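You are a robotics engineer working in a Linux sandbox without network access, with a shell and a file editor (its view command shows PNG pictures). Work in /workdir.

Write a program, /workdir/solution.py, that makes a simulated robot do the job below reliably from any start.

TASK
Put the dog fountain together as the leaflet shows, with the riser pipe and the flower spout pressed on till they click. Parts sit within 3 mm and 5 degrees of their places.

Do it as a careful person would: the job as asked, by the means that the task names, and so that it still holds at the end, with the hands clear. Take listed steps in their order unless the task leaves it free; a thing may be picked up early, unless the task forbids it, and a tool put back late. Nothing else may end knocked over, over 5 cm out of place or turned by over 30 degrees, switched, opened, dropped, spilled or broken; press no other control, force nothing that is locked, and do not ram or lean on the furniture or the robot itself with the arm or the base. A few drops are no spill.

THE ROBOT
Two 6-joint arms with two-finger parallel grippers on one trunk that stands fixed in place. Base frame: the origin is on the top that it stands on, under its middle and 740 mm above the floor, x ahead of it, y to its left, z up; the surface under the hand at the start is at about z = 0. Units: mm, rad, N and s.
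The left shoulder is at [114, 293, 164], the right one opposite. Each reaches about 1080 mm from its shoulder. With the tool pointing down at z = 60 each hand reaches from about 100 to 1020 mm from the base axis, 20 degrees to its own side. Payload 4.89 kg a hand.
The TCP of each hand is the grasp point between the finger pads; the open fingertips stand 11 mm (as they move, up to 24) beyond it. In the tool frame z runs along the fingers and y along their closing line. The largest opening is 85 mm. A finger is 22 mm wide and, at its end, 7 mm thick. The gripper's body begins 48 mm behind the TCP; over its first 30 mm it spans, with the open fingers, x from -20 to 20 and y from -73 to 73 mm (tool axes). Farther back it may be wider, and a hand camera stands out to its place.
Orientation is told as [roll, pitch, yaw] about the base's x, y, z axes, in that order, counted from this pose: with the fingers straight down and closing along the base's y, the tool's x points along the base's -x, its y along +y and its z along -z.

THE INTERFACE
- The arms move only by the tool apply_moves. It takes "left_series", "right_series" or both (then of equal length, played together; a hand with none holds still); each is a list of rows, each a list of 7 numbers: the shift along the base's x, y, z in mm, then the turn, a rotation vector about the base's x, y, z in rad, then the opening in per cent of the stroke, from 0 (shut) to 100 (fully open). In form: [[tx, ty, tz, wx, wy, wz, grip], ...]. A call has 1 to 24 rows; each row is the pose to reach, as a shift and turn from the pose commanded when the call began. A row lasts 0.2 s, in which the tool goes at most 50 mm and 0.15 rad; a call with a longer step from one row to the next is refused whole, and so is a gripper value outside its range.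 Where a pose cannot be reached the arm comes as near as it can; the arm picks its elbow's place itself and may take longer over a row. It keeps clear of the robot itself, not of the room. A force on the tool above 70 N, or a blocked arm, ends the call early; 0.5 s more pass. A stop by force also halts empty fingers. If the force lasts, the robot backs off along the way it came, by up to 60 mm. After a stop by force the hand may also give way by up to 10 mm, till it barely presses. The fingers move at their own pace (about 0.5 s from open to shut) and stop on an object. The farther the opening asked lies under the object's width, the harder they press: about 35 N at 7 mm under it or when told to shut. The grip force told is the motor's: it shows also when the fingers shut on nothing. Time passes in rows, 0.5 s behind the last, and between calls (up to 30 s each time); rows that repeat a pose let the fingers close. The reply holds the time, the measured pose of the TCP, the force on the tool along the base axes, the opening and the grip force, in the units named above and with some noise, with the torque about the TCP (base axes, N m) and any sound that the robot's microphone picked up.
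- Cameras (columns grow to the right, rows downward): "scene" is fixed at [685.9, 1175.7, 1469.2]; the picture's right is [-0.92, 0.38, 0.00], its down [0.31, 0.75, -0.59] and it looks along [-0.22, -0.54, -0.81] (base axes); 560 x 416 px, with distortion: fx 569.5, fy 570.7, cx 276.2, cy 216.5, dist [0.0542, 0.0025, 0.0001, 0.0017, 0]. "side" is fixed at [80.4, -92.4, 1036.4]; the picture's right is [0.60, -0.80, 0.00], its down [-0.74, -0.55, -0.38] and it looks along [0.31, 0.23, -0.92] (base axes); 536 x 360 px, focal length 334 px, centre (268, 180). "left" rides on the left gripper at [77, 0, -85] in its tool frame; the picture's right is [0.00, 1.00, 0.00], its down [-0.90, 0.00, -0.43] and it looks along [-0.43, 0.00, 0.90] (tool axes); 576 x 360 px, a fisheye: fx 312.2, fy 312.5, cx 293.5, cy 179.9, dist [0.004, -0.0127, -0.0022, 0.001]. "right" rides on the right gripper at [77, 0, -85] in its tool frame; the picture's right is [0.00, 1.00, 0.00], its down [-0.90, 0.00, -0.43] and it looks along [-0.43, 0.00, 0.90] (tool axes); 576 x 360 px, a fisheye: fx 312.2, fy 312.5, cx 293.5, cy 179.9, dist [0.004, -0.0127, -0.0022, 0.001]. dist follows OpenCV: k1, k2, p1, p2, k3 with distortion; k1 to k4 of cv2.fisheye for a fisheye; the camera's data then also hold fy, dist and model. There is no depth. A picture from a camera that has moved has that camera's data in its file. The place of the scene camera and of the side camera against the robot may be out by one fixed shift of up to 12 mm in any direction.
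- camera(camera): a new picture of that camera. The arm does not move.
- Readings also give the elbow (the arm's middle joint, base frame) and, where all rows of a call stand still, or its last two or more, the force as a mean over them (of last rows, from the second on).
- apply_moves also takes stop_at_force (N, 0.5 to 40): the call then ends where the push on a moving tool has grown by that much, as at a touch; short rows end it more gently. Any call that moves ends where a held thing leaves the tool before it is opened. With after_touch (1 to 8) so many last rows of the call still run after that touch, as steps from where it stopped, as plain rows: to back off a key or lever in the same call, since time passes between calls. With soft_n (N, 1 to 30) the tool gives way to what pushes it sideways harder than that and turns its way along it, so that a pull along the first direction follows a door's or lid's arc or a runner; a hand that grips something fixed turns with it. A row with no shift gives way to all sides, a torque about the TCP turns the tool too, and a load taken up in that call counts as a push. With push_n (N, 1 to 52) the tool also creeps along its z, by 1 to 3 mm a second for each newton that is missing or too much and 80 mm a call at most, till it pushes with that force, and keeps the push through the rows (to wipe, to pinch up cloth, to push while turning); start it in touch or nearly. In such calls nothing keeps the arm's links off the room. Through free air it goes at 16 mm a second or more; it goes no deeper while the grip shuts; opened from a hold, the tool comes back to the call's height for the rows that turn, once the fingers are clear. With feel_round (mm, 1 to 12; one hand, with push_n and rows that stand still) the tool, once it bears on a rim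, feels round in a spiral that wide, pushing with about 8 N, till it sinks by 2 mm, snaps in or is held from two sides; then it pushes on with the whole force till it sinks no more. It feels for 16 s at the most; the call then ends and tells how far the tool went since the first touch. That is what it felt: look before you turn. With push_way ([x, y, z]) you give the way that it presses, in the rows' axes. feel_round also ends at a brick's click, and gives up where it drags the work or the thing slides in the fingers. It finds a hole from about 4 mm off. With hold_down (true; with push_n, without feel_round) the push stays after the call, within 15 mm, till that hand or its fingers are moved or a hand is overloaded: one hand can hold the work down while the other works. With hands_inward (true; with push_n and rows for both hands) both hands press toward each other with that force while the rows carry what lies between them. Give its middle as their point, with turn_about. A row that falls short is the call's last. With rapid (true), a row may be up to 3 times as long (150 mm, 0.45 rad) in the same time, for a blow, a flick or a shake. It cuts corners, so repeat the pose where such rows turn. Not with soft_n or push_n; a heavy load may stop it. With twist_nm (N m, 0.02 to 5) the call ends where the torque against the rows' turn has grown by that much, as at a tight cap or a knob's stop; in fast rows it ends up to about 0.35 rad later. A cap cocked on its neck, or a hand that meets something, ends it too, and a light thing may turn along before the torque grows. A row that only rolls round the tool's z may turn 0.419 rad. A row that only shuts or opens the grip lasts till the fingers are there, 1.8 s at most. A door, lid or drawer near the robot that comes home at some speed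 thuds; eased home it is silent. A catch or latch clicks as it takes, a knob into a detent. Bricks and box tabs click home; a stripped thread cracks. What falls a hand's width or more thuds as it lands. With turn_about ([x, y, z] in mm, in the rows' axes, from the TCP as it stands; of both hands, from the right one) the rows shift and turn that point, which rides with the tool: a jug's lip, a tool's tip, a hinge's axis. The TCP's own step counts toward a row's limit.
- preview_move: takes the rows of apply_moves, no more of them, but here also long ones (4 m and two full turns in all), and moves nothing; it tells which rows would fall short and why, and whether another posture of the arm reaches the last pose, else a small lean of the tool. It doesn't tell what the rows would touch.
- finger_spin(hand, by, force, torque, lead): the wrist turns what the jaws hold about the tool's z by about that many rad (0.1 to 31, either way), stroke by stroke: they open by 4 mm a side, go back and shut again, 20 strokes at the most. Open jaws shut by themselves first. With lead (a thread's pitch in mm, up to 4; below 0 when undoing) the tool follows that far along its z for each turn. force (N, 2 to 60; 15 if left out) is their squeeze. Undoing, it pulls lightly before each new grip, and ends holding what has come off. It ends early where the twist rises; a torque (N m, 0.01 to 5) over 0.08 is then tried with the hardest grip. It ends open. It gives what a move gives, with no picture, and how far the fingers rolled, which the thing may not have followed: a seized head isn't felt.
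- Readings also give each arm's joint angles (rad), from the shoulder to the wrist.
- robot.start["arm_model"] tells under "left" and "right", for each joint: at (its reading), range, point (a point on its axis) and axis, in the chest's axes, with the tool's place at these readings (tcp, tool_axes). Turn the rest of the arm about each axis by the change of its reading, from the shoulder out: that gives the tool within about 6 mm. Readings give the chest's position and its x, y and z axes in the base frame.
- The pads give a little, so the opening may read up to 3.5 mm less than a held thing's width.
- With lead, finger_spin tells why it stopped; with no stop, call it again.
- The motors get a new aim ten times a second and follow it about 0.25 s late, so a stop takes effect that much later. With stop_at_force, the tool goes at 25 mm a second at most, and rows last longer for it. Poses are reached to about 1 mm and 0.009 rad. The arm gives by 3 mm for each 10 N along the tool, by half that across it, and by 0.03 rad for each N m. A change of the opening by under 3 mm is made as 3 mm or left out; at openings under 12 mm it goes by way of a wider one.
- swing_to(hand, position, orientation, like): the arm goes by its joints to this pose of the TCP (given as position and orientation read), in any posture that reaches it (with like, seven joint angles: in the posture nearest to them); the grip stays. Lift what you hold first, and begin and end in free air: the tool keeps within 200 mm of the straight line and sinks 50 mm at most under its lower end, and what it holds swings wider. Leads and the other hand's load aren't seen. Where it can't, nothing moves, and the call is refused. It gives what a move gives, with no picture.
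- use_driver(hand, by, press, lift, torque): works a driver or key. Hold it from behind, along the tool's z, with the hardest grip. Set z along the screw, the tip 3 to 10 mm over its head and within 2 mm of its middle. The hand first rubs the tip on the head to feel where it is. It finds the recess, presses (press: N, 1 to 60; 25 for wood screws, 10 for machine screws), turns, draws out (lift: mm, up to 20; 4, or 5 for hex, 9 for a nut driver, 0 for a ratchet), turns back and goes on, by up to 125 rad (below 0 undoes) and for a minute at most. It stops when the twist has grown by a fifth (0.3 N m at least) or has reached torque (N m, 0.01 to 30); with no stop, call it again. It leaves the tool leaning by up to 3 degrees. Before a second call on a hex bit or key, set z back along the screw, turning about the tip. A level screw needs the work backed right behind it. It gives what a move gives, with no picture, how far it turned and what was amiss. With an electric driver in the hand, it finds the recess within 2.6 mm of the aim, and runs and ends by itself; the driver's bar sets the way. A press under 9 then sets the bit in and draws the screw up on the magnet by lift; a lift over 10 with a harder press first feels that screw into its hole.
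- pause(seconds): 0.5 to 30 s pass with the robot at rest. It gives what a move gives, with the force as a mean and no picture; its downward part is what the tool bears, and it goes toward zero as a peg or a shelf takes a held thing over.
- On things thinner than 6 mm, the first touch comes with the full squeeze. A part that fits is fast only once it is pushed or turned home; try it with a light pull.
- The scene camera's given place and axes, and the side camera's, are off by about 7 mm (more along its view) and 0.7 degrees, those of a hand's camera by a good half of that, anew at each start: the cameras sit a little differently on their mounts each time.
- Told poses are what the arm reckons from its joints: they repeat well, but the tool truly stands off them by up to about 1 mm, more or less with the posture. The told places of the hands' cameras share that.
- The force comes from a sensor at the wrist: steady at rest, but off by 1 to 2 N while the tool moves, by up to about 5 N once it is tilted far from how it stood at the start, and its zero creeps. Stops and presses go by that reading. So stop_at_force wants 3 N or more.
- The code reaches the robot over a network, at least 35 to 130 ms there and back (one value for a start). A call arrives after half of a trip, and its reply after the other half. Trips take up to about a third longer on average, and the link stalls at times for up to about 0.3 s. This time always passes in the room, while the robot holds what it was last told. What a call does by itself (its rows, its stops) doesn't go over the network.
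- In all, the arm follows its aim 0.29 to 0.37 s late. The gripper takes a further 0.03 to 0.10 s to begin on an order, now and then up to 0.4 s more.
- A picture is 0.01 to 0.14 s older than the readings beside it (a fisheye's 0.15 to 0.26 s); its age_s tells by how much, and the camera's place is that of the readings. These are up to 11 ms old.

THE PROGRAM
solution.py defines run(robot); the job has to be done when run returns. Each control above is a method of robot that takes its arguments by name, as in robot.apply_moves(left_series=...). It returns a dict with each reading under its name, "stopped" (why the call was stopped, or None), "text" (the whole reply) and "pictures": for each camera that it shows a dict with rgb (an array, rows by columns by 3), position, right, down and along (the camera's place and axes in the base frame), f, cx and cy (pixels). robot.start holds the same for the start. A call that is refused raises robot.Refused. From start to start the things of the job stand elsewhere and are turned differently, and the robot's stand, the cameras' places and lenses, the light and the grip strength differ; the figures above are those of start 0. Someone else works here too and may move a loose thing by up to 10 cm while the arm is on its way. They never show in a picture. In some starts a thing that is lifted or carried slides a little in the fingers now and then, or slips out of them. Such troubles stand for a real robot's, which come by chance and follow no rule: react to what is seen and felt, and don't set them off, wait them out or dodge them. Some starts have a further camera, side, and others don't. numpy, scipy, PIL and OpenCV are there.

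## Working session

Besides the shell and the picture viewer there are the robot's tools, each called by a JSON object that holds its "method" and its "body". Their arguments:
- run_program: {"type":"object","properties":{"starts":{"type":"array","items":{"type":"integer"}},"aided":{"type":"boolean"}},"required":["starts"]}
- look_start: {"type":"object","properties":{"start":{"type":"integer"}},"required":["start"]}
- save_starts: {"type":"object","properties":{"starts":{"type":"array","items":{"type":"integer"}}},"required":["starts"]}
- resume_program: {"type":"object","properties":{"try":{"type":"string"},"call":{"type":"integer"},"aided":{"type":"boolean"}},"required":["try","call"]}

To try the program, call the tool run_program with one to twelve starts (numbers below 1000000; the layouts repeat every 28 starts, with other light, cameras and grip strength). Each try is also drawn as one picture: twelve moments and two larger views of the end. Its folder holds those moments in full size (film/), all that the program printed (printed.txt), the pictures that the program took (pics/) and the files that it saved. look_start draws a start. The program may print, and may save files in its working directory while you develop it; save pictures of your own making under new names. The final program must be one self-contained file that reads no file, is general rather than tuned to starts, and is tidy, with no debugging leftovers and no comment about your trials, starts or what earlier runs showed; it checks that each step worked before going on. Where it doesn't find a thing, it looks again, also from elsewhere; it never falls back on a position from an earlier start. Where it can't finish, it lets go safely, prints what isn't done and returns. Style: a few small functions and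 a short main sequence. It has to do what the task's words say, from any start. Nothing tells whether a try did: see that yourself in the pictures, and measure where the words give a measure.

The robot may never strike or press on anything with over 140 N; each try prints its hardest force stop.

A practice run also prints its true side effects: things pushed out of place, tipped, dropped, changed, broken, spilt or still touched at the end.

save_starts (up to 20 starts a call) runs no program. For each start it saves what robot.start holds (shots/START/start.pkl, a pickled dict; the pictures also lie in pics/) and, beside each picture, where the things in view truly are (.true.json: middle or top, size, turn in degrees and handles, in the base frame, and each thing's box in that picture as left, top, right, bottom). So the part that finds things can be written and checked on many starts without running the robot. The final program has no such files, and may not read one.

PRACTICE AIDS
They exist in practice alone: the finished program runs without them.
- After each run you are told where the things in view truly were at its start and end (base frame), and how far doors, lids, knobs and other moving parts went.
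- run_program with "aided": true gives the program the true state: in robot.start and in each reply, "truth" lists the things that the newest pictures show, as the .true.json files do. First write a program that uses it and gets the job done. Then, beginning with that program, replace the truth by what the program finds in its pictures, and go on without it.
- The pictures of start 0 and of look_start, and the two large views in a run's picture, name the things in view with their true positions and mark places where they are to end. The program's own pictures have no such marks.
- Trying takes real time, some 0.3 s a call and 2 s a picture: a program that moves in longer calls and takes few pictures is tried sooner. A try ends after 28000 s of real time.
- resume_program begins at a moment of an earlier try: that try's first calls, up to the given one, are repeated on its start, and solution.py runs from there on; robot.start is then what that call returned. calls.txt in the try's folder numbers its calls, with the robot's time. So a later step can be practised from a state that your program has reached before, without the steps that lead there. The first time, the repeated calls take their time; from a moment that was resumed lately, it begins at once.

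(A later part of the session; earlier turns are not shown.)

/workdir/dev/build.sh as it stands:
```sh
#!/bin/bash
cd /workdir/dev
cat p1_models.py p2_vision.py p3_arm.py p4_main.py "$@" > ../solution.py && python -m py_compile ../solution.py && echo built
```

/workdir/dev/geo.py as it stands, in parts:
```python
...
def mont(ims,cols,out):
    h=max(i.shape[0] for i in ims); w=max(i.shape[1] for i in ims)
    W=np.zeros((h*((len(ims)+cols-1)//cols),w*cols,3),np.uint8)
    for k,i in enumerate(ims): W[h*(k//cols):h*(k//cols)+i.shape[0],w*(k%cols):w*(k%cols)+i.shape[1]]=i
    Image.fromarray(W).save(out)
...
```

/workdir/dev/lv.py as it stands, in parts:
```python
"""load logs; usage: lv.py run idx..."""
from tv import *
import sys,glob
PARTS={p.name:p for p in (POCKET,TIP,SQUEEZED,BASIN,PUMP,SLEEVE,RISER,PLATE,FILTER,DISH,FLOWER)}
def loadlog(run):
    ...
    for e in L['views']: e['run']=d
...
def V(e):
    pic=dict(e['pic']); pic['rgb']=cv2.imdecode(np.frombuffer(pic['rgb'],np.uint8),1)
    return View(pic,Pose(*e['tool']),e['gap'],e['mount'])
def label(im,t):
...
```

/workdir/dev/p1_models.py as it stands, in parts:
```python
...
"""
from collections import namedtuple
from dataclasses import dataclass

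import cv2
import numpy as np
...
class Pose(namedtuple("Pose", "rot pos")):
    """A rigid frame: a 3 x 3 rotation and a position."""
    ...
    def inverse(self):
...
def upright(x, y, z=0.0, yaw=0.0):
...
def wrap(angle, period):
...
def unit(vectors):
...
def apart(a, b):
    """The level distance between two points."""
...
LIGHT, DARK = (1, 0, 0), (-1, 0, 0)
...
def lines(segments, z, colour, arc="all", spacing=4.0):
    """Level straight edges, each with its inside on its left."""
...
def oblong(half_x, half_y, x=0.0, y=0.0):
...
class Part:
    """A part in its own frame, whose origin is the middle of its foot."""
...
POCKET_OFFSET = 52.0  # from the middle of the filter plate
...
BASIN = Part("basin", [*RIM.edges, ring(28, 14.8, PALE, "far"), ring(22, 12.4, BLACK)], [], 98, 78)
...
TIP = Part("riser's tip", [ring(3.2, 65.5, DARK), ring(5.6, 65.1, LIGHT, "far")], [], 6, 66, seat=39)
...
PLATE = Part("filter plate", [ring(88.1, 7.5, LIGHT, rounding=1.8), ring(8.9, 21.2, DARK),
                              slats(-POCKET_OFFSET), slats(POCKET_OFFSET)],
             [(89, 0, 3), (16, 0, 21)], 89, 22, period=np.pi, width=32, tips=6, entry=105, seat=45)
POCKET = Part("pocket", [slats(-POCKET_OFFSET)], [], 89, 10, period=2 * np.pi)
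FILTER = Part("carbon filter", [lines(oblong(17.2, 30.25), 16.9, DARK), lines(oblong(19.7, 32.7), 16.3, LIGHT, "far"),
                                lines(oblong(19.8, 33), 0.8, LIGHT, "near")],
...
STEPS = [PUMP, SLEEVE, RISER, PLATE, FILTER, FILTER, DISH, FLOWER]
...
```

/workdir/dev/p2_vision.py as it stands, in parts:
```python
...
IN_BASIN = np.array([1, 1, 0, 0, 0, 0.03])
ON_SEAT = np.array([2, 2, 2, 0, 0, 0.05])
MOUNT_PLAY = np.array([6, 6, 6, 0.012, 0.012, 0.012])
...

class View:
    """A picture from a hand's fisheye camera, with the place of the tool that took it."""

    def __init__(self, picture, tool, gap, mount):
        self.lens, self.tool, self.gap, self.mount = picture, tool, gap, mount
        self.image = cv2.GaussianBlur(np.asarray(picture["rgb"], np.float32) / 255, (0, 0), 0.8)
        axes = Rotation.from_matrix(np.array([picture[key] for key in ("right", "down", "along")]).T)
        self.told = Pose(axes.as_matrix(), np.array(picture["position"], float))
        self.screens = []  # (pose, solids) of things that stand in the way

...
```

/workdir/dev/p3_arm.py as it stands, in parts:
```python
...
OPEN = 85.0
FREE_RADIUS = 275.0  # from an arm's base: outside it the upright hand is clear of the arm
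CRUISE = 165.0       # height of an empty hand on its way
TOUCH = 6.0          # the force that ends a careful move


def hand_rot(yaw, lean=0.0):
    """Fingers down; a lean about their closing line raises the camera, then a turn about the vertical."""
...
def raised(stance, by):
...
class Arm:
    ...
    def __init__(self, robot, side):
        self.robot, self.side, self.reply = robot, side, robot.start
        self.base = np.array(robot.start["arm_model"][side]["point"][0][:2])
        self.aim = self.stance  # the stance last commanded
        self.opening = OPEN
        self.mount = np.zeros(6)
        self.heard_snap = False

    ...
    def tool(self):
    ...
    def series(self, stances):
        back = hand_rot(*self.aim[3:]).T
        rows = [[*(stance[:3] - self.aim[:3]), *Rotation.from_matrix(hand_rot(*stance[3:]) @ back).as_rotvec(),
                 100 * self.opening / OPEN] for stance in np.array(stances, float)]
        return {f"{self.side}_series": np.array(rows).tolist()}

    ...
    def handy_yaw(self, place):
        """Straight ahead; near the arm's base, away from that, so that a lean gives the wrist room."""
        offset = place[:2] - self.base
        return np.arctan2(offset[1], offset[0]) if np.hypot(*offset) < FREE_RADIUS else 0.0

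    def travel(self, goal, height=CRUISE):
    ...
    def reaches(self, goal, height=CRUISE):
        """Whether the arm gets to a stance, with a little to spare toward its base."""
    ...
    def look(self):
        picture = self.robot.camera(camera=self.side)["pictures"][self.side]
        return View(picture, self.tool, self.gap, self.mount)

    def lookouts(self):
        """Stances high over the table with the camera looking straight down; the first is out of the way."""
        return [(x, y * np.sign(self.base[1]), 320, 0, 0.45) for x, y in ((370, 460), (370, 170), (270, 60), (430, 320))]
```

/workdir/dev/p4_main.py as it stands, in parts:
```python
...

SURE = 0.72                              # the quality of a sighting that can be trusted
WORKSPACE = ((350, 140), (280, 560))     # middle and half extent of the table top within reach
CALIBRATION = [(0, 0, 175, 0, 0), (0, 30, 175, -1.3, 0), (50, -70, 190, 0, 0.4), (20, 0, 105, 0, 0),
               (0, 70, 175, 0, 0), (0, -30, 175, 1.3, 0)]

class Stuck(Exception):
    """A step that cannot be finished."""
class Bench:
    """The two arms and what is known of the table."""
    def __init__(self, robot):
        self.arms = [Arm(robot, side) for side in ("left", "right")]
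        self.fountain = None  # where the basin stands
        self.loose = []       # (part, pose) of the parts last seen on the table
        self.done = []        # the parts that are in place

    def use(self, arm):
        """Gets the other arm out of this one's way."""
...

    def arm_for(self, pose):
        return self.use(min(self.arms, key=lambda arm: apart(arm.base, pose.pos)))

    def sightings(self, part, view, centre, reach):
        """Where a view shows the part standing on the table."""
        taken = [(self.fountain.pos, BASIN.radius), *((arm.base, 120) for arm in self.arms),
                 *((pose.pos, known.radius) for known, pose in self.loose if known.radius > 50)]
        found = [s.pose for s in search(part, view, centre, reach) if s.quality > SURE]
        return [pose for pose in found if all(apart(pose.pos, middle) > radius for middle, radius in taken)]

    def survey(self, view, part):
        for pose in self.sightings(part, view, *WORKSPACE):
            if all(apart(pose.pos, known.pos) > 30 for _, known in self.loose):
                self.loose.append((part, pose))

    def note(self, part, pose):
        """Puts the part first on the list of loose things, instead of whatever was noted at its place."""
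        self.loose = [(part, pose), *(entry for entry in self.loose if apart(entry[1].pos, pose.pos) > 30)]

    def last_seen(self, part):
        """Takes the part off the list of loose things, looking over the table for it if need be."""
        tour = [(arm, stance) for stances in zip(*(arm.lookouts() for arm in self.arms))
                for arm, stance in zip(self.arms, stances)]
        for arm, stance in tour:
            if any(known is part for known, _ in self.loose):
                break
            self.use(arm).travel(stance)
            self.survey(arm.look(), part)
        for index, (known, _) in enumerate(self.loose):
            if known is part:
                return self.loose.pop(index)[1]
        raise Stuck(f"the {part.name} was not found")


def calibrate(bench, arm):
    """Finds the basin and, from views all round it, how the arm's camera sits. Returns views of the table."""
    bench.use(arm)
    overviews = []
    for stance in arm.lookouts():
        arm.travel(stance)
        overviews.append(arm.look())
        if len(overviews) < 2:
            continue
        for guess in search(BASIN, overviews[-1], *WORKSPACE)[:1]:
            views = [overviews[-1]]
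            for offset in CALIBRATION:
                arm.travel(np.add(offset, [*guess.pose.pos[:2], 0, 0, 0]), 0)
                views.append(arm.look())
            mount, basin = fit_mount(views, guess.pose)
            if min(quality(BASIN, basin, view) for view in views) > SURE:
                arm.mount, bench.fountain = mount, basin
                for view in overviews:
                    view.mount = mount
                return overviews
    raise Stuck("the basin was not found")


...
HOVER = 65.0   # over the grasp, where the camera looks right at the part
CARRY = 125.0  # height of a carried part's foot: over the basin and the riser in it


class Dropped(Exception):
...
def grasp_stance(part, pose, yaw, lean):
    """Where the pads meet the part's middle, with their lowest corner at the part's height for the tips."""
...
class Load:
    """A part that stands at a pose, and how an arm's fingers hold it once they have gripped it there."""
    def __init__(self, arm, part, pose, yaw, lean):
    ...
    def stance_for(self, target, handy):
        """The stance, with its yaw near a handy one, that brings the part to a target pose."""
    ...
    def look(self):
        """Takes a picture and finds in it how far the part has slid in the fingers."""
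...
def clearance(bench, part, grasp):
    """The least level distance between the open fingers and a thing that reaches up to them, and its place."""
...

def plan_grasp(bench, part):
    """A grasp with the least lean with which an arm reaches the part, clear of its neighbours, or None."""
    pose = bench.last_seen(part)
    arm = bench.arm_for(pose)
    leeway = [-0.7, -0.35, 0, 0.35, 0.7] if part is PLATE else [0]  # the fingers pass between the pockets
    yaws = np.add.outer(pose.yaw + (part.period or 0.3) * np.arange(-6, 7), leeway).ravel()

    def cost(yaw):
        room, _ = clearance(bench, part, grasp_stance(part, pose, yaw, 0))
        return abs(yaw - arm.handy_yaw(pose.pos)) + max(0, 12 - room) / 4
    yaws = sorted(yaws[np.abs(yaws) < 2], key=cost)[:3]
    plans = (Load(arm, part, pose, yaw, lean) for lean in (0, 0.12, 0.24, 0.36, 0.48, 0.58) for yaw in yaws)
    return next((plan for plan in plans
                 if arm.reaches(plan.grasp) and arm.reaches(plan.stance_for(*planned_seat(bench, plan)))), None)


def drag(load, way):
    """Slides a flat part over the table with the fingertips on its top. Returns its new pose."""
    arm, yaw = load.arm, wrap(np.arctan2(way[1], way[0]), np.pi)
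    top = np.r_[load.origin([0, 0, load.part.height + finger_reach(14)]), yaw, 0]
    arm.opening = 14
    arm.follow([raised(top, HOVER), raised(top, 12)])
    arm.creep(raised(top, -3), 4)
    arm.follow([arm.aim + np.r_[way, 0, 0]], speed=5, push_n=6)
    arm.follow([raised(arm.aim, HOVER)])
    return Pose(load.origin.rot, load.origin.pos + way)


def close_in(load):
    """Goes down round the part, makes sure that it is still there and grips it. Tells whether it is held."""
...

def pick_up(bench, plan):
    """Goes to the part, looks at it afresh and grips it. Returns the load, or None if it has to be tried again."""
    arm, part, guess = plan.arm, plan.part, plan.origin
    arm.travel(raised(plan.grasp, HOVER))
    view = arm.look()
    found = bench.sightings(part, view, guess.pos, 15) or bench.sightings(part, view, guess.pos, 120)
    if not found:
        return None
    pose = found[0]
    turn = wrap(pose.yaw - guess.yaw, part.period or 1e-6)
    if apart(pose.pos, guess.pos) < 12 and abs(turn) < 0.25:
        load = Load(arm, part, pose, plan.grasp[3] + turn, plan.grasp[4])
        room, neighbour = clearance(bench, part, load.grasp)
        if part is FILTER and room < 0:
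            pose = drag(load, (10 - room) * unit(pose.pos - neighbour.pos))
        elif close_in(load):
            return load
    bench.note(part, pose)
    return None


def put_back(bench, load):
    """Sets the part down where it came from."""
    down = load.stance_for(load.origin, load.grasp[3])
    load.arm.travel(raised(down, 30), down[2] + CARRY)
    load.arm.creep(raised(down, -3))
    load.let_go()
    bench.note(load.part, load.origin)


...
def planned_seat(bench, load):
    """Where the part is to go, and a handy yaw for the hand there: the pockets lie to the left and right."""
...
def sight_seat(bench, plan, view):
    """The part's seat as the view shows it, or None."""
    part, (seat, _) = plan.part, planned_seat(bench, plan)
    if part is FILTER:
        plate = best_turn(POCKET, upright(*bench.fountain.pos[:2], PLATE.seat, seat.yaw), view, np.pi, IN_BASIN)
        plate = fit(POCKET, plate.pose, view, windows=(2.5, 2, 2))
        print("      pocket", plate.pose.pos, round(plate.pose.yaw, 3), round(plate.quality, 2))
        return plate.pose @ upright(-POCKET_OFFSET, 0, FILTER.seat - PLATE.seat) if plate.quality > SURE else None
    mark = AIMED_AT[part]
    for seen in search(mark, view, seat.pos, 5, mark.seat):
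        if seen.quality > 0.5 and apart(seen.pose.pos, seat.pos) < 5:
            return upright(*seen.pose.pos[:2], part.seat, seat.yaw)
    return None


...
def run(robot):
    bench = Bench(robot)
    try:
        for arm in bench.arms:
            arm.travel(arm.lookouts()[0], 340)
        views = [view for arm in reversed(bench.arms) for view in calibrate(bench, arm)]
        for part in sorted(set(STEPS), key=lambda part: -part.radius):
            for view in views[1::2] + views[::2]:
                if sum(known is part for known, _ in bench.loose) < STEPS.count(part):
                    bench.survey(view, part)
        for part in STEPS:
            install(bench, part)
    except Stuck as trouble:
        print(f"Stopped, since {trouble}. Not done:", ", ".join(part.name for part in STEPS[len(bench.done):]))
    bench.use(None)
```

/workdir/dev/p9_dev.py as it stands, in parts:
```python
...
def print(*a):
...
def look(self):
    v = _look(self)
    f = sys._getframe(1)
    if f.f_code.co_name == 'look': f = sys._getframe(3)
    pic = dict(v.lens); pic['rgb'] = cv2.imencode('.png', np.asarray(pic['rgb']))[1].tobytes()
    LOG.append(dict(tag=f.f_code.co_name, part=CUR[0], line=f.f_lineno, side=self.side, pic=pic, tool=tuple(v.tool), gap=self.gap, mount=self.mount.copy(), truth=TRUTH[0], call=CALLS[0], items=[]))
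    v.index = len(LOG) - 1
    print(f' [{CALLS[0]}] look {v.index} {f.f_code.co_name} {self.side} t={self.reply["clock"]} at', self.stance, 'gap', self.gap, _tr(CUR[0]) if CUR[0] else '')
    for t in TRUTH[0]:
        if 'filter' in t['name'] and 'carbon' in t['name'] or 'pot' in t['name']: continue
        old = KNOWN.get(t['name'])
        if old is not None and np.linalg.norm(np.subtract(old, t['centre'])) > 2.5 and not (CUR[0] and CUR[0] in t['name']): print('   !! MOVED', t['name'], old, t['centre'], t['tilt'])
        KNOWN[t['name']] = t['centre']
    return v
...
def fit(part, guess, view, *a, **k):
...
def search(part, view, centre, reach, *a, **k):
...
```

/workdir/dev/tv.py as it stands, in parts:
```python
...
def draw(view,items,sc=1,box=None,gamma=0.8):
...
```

```bash
cd /workdir/dev; mkdir -p v23 && cp p1_models.py p2_vision.py p3_arm.py p4_main.py p9_dev.py v23/ && python - <<'E'
import re
def sub(f,a,b):
    s=open(f).read(); assert s.count(a)==1,(f,a,s.count(a)); open(f,'w').write(s.replace(a,b))
# camera from the tool
sub('p2_vision.py','''    def __init__(self, picture, tool, gap, mount):
        self.lens, self.tool, self.gap, self.mount = picture, tool, gap, mount
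        self.image = cv2.GaussianBlur(np.asarray(picture["rgb"], np.float32) / 255, (0, 0), 0.8)
        axes = Rotation.from_matrix(np.array([picture[key] for key in ("right", "down", "along")]).T)
        self.told = Pose(axes.as_matrix(), np.array(picture["position"], float))
''','''    def __init__(self, picture, tool, gap, bracket, mount):
        self.lens, self.tool, self.gap, self.told, self.mount = picture, tool, gap, tool @ bracket, mount
        self.image = cv2.GaussianBlur(np.asarray(picture["rgb"], np.float32) / 255, (0, 0), 0.8)
''')
sub('p2_vision.py','''class View:
''','''def camera_pose(picture):
    axes = Rotation.from_matrix(np.array([picture[key] for key in ("right", "down", "along")]).T)
    return Pose(axes.as_matrix(), np.array(picture["position"], float))


class View:
''')
sub('p3_arm.py','''        self.mount = np.zeros(6)
''','''        self.bracket = self.tool.inverse() @ camera_pose(robot.start["pictures"][side])
        self.mount = np.zeros(6)  # how far the camera sits off its told place on the tool
''')
sub('p3_arm.py','View(picture, self.tool, self.gap, self.mount)','View(picture, self.tool, self.gap, self.bracket, self.mount)')
sub('p3_arm.py','''        back = hand_rot(*self.aim[3:]).T
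        rows = [[*(stance[:3] - self.aim[:3]), *Rotation.from_matrix(hand_rot(*stance[3:]) @ back).as_rotvec(),
                 100 * self.opening / OPEN] for stance in np.array(stances, float)]
''','''        rows = []
        for stance in np.array(stances, float):
            turn = Rotation.from_matrix(hand_rot(*stance[3:]) @ hand_rot(*self.aim[3:]).T).as_rotvec()
            if abs(stance[3] - self.aim[3]) > np.pi:
                turn -= 2 * np.pi * unit(turn)
            rows.append([*(stance[:3] - self.aim[:3]), *turn, 100 * self.opening / OPEN])
''')
sub('p3_arm.py','''        """Straight ahead; near the arm's base, away from that, so that a lean gives the wrist room."""
        offset = place[:2] - self.base
        return np.arctan2(offset[1], offset[0]) if np.hypot(*offset) < FREE_RADIUS else 0.0
''','''        """A yaw that leaves room for the wrist near the arm's own base, and for the camera near the other's."""
        offset = place[:2] - self.base
        if np.hypot(*offset) < FREE_RADIUS:
            return np.arctan2(offset[1], offset[0])
        return np.copysign(0.5, place[1]) if place[1] * self.base[1] < 0 else 0.0
''')
sub('p1_models.py','''FILTER = Part("carbon''','''WALLS = Part("pocket's walls", [lines(oblong(20.7, 33.7, -POCKET_OFFSET), 10, DARK, "far")], [], 89, 10)
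FILTER = Part("carbon''')
sub('p2_vision.py','''ON_SEAT =''','''ALONG_POCKET = np.array([0, 2, 0, 0, 0, 0])
ON_SEAT =''')
sub('p4_main.py','''        print("      pocket", plate.pose.pos, round(plate.pose.yaw, 3), round(plate.quality, 2))
        return plate.pose @ upright''','''        walls = fit(WALLS, plate.pose, view, ALONG_POCKET, plate.pose.rot, (2.5, 2))
        return walls.pose @ upright''')
# survey
sub('p4_main.py','''        self.done = []        # the parts that are in place
''','''        self.done = []        # the parts that are in place
        self.tour = deque((arm, arm.lookouts()[index]) for index in range(4) for arm in self.arms)
''')
sub('p1_models.py','from collections import namedtuple','from collections import deque, namedtuple')
sub('p4_main.py','''    def arm_for(self, pose):
        return self.use(min(self.arms, key=lambda arm: apart(arm.base, pose.pos)))

''','')
s=open('p4_main.py').read()
a=s.index('    def sightings'); b=s.index('def calibrate')
s=s[:a]+'''    def sightings(self, part, view, centre, reach):
        """Where a view shows the part standing on the table."""
        taken = [(self.fountain.pos, BASIN.radius), *((arm.base, 120) for arm in self.arms),
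                 *((pose.pos, known.radius) for known, pose in self.loose if known.radius > 50)]
        return [seen for seen in search(part, view, centre, reach)
                if seen.quality > SURE and all(apart(seen.pose.pos, middle) > radius for middle, radius in taken)]

    def noted(self, part):
        return [index for index, (known, _) in enumerate(self.loose) if known is part]

    def note(self, part, pose):
        """Puts the part first on the list of loose things, instead of whatever was noted at its place."""
        self.loose = [(part, pose), *(entry for entry in self.loose if apart(entry[1].pos, pose.pos) > 30)]

    def survey(self, part, views):
        """Notes the best sightings of a part in the strips of the table that lie right under the views."""
        found = [seen for view in views for seen in self.sightings(part, view, (MIDDLE[0], view.tool.pos[1]), STRIP)]
        for pose, _ in sorted(found, key=lambda seen: -seen.quality):
            missing = STEPS.count(part) - self.done.count(part) - len(self.noted(part))
            if missing and all(apart(pose.pos, known.pos) > 30 for _, known in self.loose):
                self.loose.append((part, pose))

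    def last_seen(self, part):
        """Takes the part off the list of loose things, looking over the table for it if need be."""
        for _ in range(len(self.tour)):
            if not self.noted(part):
                arm, stance = self.tour[0]
                self.tour.rotate(-1)
                self.use(arm).travel(stance)
                self.survey(part, [arm.look()])
        if not self.noted(part):
            raise Stuck(f"the {part.name} was not found")
        return self.loose.pop(self.noted(part)[0])[1]


'''+s[b:]
open('p4_main.py','w').write(s)
sub('p4_main.py','''SURE = 0.72                              # the quality of a sighting that can be trusted
WORKSPACE = ((350, 140), (280, 560))     # middle and half extent of the table top within reach
''','''SURE = 0.72                              # the quality of a sighting that can be trusted
MIDDLE, EXTENT = (350, 0), (280, 700)    # of the table top within reach, and how far that goes from there
STRIP = (280, 230)                       # as much of it as one picture from above shows well
''')
sub('p4_main.py','overviews[-1], *WORKSPACE)','overviews[-1], MIDDLE, EXTENT)')
sub('p4_main.py','''            for view in views[1::2] + views[::2]:
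                if sum(known is part for known, _ in bench.loose) < STEPS.count(part):
                    bench.survey(view, part)
''','''            bench.survey(part, views)
''')
s=open('p4_main.py').read()
a=s.index('def plan_grasp'); b=s.index('def drag')
s=s[:a]+'''def best_yaws(bench, arm, part, pose):
    """The three handiest yaws for a grasp that keep the fingers clear of the part's neighbours."""
    def cost(yaw):
        room, _ = clearance(bench, part, grasp_stance(part, pose, yaw, 0))
        return abs(yaw - arm.handy_yaw(pose.pos)) + max(0, 12 - room) / 4

    leeway = [-0.7, -0.35, 0, 0.35, 0.7] if part is PLATE else [0]  # the fingers pass between the pockets
    yaws = np.add.outer(pose.yaw + (part.period or 0.3) * np.arange(-6, 7), leeway).ravel()
    return sorted(yaws[np.abs(yaws) < 2], key=cost)[:3]


def plan_grasp(bench, part):
    """The grasp with the least lean with which the nearer arm, or else the other, reaches part and seat."""
    pose = bench.last_seen(part)
    for arm in sorted(bench.arms, key=lambda arm: apart(arm.base, pose.pos)):
        bench.use(arm)
        for lean, yaw in product((0, 0.12, 0.24, 0.36, 0.48, 0.58), best_yaws(bench, arm, part, pose)):
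            plan = Load(arm, part, pose, yaw, lean)
            if arm.reaches(plan.grasp) and arm.reaches(plan.stance_for(*planned_seat(bench, plan))):
                return plan
    return None


'''+s[b:]
a=s.index('def pick_up'); b=s.index('def put_back')
s=s[:a]+'''def look_afresh(bench, plan, stance):
    """The plan set right by a new picture. If the part has moved, that is noted and there is no plan."""
    part, guess = plan.part, plan.origin
    plan.arm.travel(stance)
    view = plan.arm.look()
    for pose, _ in (bench.sightings(part, view, guess.pos, 15) or bench.sightings(part, view, guess.pos, 120))[:1]:
        turn = wrap(pose.yaw - guess.yaw, part.period or 1e-6)
        if apart(pose.pos, guess.pos) < 12 and abs(turn) < 0.25:
            return Load(plan.arm, part, pose, plan.grasp[3] + turn, plan.grasp[4])
        bench.note(part, pose)
    return None


def pick_up(bench, plan):
    """Goes to the part and grips it. Returns the load, or None if it has to be tried again."""
    if plan.grasp[0] > BACK:
        plan = look_afresh(bench, plan, (BACK - 20, plan.grasp[1], CRUISE, 0, 0))
    load = plan and look_afresh(bench, plan, raised(plan.grasp, HOVER))
    if not load:
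        return None
    room, neighbour = clearance(bench, load.part, load.grasp)
    if load.part is FILTER and room < 0:
        bench.note(FILTER, drag(load, (10 - room) * unit(load.origin.pos - neighbour.pos)))
    elif close_in(load):
        return load
    else:
        bench.note(load.part, load.origin)
    return None


'''+s[b:]
s=s.replace('''CARRY = 125.0  # height of a carried part's foot: over the basin and the riser in it
''','''CARRY = 125.0  # height of a carried part's foot: over the basin and the riser in it
BACK = 450.0   # the hand goes farther out, toward the leaflet, only to a part that it has seen from near by
''')
open('p4_main.py','w').write(s)
sub('p1_models.py','from dataclasses import dataclass\n','from dataclasses import dataclass\nfrom itertools import product\n')
# dev tools
sub('lv.py',"return View(pic,Pose(*e['tool']),e['gap'],e['mount'])","tool=Pose(*e['tool']); return View(pic,tool,e['gap'],Pose(*e['bracket']) if 'bracket' in e else tool.inverse()@camera_pose(pic),e['mount'])")
sub('lv.py',"(POCKET,TIP","(WALLS,POCKET,TIP")
sub('p9_dev.py',"mount=self.mount.copy(),","mount=self.mount.copy(), bracket=tuple(self.bracket),")
E
./build.sh p9_dev.py
cat > t20.py <<'E'
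from lv import *
exec(open('p3_arm.py').read()); exec(open('p4_main.py').read())
import glob,types
from multiprocessing import Pool
def job(d):
    L=pickle.load(open(d+'/log.pkl','rb'))['views']
    b=Bench.__new__(Bench); b.loose=[]; b.done=[]; b.arms=[types.SimpleNamespace(base=np.array([60,s*420.])) for s in(1,-1)]
    views=[]; T={}
    for side in ('right','left'):
        es=[e for e in L if e['side']==side and e['tag']=='calibrate']
        for e in es:
            if e['tool'][1][2]>300:
                e['mount']=es[-1]['mount']; views.append(V(e))
                for t in e['truth']: T[t['name'],tuple(t['centre'])]=t
        b.fountain=upright(*[t for t in es[-1]['truth'] if 'basin' in t['name']][0]['centre'][:2])
    t0=time.time(); out=d[-11:]
    Q={}
    sg=b.sightings
    def rec(part,*a):
        r=sg(part,*a); Q.setdefault(part,[]).extend(r); return r
    b.sightings=rec
    for part in sorted(set(STEPS),key=lambda p:-p.radius):
        b.survey(part,views)
        ts=[t for t in T.values() if part.name in t['name']]
        good=lambda p:min(apart(t['centre'],p.pos) for t in ts)<8
        got=[p for k,p in b.loose if k is part]
        out+=f" | {part.name.split()[-1]} "+','.join('%.2f'%max(s.quality for s in Q[part] if s.pose is p)+('' if good(p) else ' FALSE%s'%p.pos[:2].round()) for p in got)+(' MISSING' if len(got)<STEPS.count(part) else '')
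        f=[s.quality for s in Q[part] if not good(s.pose)]
        if f: out+=' (f%.2f)'%max(f)
    return out+' %.0fs'%(time.time()-t0)
if __name__=='__main__':
    ds={}
    for d in sorted(glob.glob('/workdir/runs/0[12]*_start*')):
        try:
            L=pickle.load(open(d+'/log.pkl','rb'))['views']
            if sum(e['tag']=='calibrate' and bool(e['truth']) for e in L)>=16: ds[d.split('start')[1]]=d
        except Exception as e: pass
    with Pool(2) as P:
        for o in P.imap(job,ds.values()): print(o,flush=True)
E
time OMP_NUM_THREADS=1 python t20.py
```

```text
built
/010_start1 | dish 0.98 | plate 1.00 | filter 0.88,0.83 (f0.82) | sleeve 0.98 | spout 1.00 | pump 0.96 | pipe 0.88 58s
019_start10 | dish 0.88 | plate 1.00 | filter 0.93,0.89 (f0.74) | sleeve 0.86 | spout 1.00 | pump 0.87 (f0.72) | pipe 0.89 58s
010_start11 | dish 1.00 | plate 1.00 | filter 0.99,0.94 (f0.78) | sleeve 0.80 | spout 1.00 | pump 0.78 | pipe 0.89 48s
010_start12 | dish 1.00 | plate 1.00 | filter 0.95 MISSING (f0.84) | sleeve 1.00 | spout 1.00 | pump 0.96 (f0.82) | pipe 0.88 48s
/019_start2 | dish 0.99 | plate 1.00 | filter 0.98,0.86 | sleeve 1.00 | spout 1.00 | pump 0.97 | pipe 0.90 47s
/019_start3 | dish 1.00 | plate 0.99 | filter 0.96,0.87 (f0.76) | sleeve 1.00 | spout 1.00 | pump 0.89 | pipe 0.89 46s
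/010_start4 | dish 0.99 | plate 0.94 | filter 0.92,0.80 | sleeve 0.90 | spout 1.00 | pump 0.90 (f0.72) | pipe 0.93 46s
/019_start5 | dish 1.00 | plate 1.00 | filter 0.98,0.95 | sleeve 1.00 | spout 1.00 | pump 0.92 | pipe 0.81 46s
/010_start6 | dish 0.96 | plate 0.98 | filter 0.82 MISSING | sleeve 1.00 | spout 1.00 | pump 0.92 (f0.74) | pipe 0.82 46s
/023_start7 | dish 1.00 | plate 1.00 | filter 0.93,0.87 | sleeve 0.80 | spout 1.00 | pump 0.96 | pipe 0.77 46s
/010_start8 | dish 1.00 | plate 0.98 | filter 0.74 FALSE[454.  10.],0.74 (f0.74) | sleeve 0.92 | spout 1.00 | pump 0.93 (f0.72) | pipe 0.77 44s
/019_start9 | dish 0.99 | plate 1.00 | filter 0.89,0.88 (f0.79) | sleeve 0.98 | spout 1.00 | pump 0.97 | pipe 0.91 46s
023_start13 | dish 1.00 | plate 0.99 | filter 0.94,0.87 (f0.83) | sleeve 1.00 | spout 1.00 | pump 0.92 (f0.72) | pipe 0.89 45s
023_start14 | dish 1.00 | plate 1.00 | filter 0.93,0.79 | sleeve 0.83 | spout 1.00 | pump 0.89 | pipe 0.84 45s
023_start15 | dish 0.92 | plate 0.99 | filter 0.99,0.96 | sleeve 1.00 | spout 1.00 | pump 1.00 (f0.74) | pipe 0.79 44s
023_start16 | dish 1.00 | plate 0.99 | filter 0.88,0.79 (f0.74) | sleeve 1.00 | spout 1.00 | pump 0.92 | pipe 0.88 46s
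023_start17 | dish 1.00 | plate 0.99 | filter 0.88,0.86 (f0.72) | sleeve 1.00 | spout 1.00 | pump 0.92 | pipe 0.89 46s
023_start18 | dish 1.00 | plate 0.99 | filter 0.98,0.94 (f0.80) | sleeve 1.00 | spout 1.00 | pump 0.89 | pipe 0.91 56s
023_start19 | dish 1.00 | plate 0.99 | filter 1.00,0.89 | sleeve 0.93 | spout 1.00 | pump 0.97 | pipe 0.88 46s
023_start20 | dish 0.97 | plate 1.00 | filter 0.92,0.87 (f0.76) | sleeve 1.00 | spout 1.00 | pump 0.94 | pipe 0.89 56s
023_start21 | dish 1.00 | plate 1.00 | filter 0.95,0.90 | sleeve 1.00 | spout 1.00 | pump 0.89 (f0.72) | pipe 0.86 48s
023_start22 | dish 1.00 | plate 1.00 | filter 0.96,0.83 (f0.75) | sleeve 1.00 | spout 1.00 | pump 0.91 | pipe 0.87 47s
023_start23 | dish 1.00 | plate 1.00 | filter 1.00,0.93 FALSE[447. 231.] (f0.93) | sleeve 1.00 | spout 1.00 | pump 0.96 (f0.74) | pipe 0.92 59s
real	9m38.680s
user	18m33.745s
sys	0m0.638s
```

```bash
cd /workdir/dev; cat > t21.py <<'E'
from lv import *
ims=[]
for r in ('10.12','10.6','10.8','23.23'):
    L=loadlog(r)['views']
    for side in ('right','left'):
        es=[e for e in L if e['side']==side and e['tag']=='calibrate']
        for e in es:
            if e['tool'][1][2]>300:
                e['mount']=es[-1]['mount']; v=V(e)
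                for t in e['truth']:
                    if 'carbon' in t['name'] and abs(t['centre'][1]-v.tool.pos[1])<260:
                        g=upright(*t['centre'][:2],0,np.radians(t['yaw']))
                        f=fit(FILTER,g,v,windows=(2.5,2,2)); s=search(FILTER,v,np.array(t['centre'][:2])+5,40)
                        print(r,side,v.tool.pos[1].round(),t['centre'],t['yaw'],'fit %.2f'%f.quality,(f.pose.pos-g.pos)[:2].round(1),[((q.pose.pos-g.pos)[:2].round().tolist(),round(float(q.quality),2)) for q in s[:3]])
                        if f.quality<0.85 or s[0].quality<f.quality-.05 or apart(s[0].pose.pos,g.pos)>4: ims.append(label(draw(v,[(FILTER,f.pose)],3,(g.pos,45),0.7),f'{r} {f.quality:.2f}'))
geo.mont(ims,5,'/tmp/a.png')
E
python t21.py
```

```text
10.12 right -170.0 [485.0, -9.0, 9.0] 19.0 fit 0.95 [2.2 2.2] [([2.0, 2.0], 0.95), ([22.0, -5.0], 0.68), ([-6.0, -14.0], 0.54)]
10.12 left 460.0 [440.0, 285.0, 9.0] -15.0 fit 0.70 [ 2.4 -1.1] [([3.0, -1.0], 0.7), ([-4.0, -1.0], 0.44), ([21.0, -3.0], 0.4)]
10.12 left 170.0 [440.0, 285.0, 9.0] -15.0 fit 0.93 [1.6 0.4] [([2.0, 1.0], 0.95), ([7.0, 21.0], 0.8), ([-2.0, -15.0], 0.57)]
10.12 left 170.0 [485.0, -9.0, 9.0] 19.0 fit 0.35 [ 0.5 -0.7] [([1.0, -1.0], 0.35), ([18.0, 2.0], 0.25), ([-70.0, -74.0], 0.18)]
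10.6 right -170.0 [454.0, -14.0, 9.0] -12.0 fit 0.57 [0.  0.6] [([-0.0, 3.0], 0.62), ([-13.0, -7.0], 0.39), ([-18.0, 4.0], 0.36)]
10.6 left 170.0 [489.0, 165.0, 9.0] 2.0 fit 0.80 [-0.2  0. ] [([-0.0, -0.0], 0.81), ([0.0, -13.0], 0.48), ([-16.0, -0.0], 0.44)]
10.6 left 170.0 [454.0, -14.0, 9.0] -12.0 fit 0.00 [0. 0.] [([-81.0, 55.0], 0.24), ([-9.0, 29.0], 0.2), ([-69.0, -68.0], 0.15)]
10.8 right -170.0 [470.0, 4.0, 9.0] 28.0 fit 0.10 [-0.7  2.6] [([-82.0, 16.0], 0.27), ([-68.0, -30.0], 0.27), ([-72.0, -22.0], 0.24)]
10.8 left 460.0 [471.0, 235.0, 9.0] 16.0 fit 0.00 [0. 0.] [([-84.0, -69.0], 0.28), ([-61.0, 17.0], 0.27), ([-73.0, -83.0], 0.23)]
10.8 left 170.0 [471.0, 235.0, 9.0] 16.0 fit 0.64 [ 1.1 -0.2] [([1.0, 0.0], 0.74), ([5.0, -12.0], 0.53), ([17.0, -9.0], 0.38)]
10.8 left 170.0 [470.0, 4.0, 9.0] 28.0 fit 0.87 [0.8 0.1] [([1.0, 0.0], 0.9), ([-16.0, 6.0], 0.74), ([-35.0, -1.0], 0.37)]
23.23 right -170.0 [440.0, -42.0, 9.0] -28.0 fit 0.81 [1.9 1.3] [([3.0, 3.0], 0.81), ([-6.0, -14.0], 0.64), ([-16.0, -4.0], 0.57)]
23.23 left 460.0 [443.0, 241.0, 9.0] 9.0 fit 0.93 [ 2.8 -0.6] [([3.0, -0.0], 0.96), ([4.0, -10.0], 0.93), ([18.0, -10.0], 0.88)]
23.23 left 170.0 [443.0, 241.0, 9.0] 9.0 fit 0.86 [2.6 0.7] [([3.0, 1.0], 0.92), ([5.0, -16.0], 0.51), ([-1.0, 21.0], 0.46)]
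23.23 left 170.0 [440.0, -42.0, 9.0] -28.0 fit 0.74 [ 2.8 -1.2] [([8.0, -18.0], 0.97), ([4.0, -2.0], 0.81), ([18.0, -3.0], 0.5)]
23.23 left 60.0 [443.0, 241.0, 9.0] 9.0 fit 0.74 [2.1 2.1] [([1.0, 2.0], 0.78), ([6.0, -20.0], 0.57), ([-9.0, -12.0], 0.44)]
23.23 left 60.0 [440.0, -42.0, 9.0] -28.0 fit 0.95 [ 2.8 -0.7] [([3.0, -1.0], 1.0), ([-8.0, -21.0], 0.57), ([8.0, -18.0], 0.48)]
```

View /tmp/a.png

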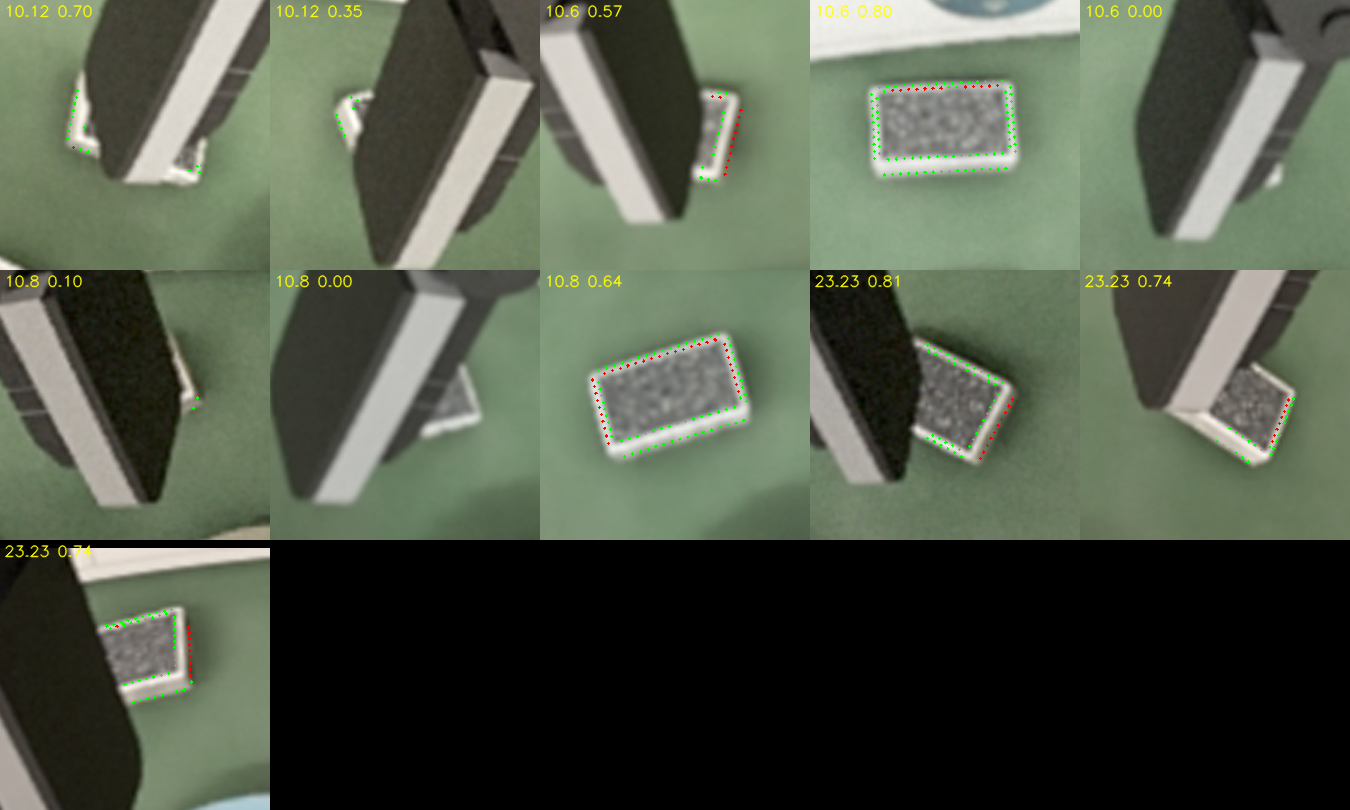

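```bash
cd /workdir/dev; python - <<'E'
def sub(f,a,b):
    s=open(f).read(); assert s.count(a)==1,(f,a,s.count(a)); open(f,'w').write(s.replace(a,b))
sub('p3_arm.py','''        return [(x, y * np.sign(self.base[1]), 320, 0, 0.45) for x, y in ((370, 460), (370, 170), (270, 60), (430, 320))]
''','''        return [(x, y * np.sign(self.base[1]), 320, 0, 0.45) for x, y in LOOKOUTS]
''')
sub('p3_arm.py','''TOUCH = 6.0          # the force that ends a careful move
''','''TOUCH = 6.0          # the force that ends a careful move
LOOKOUTS = [(430, 460), (430, 170), (300, 60), (470, 315), (470, 0)]
''')
sub('p4_main.py','for index in range(4) for arm','for index in range(len(LOOKOUTS)) for arm')
E
./build.sh p9_dev.py
```

```text
built
```

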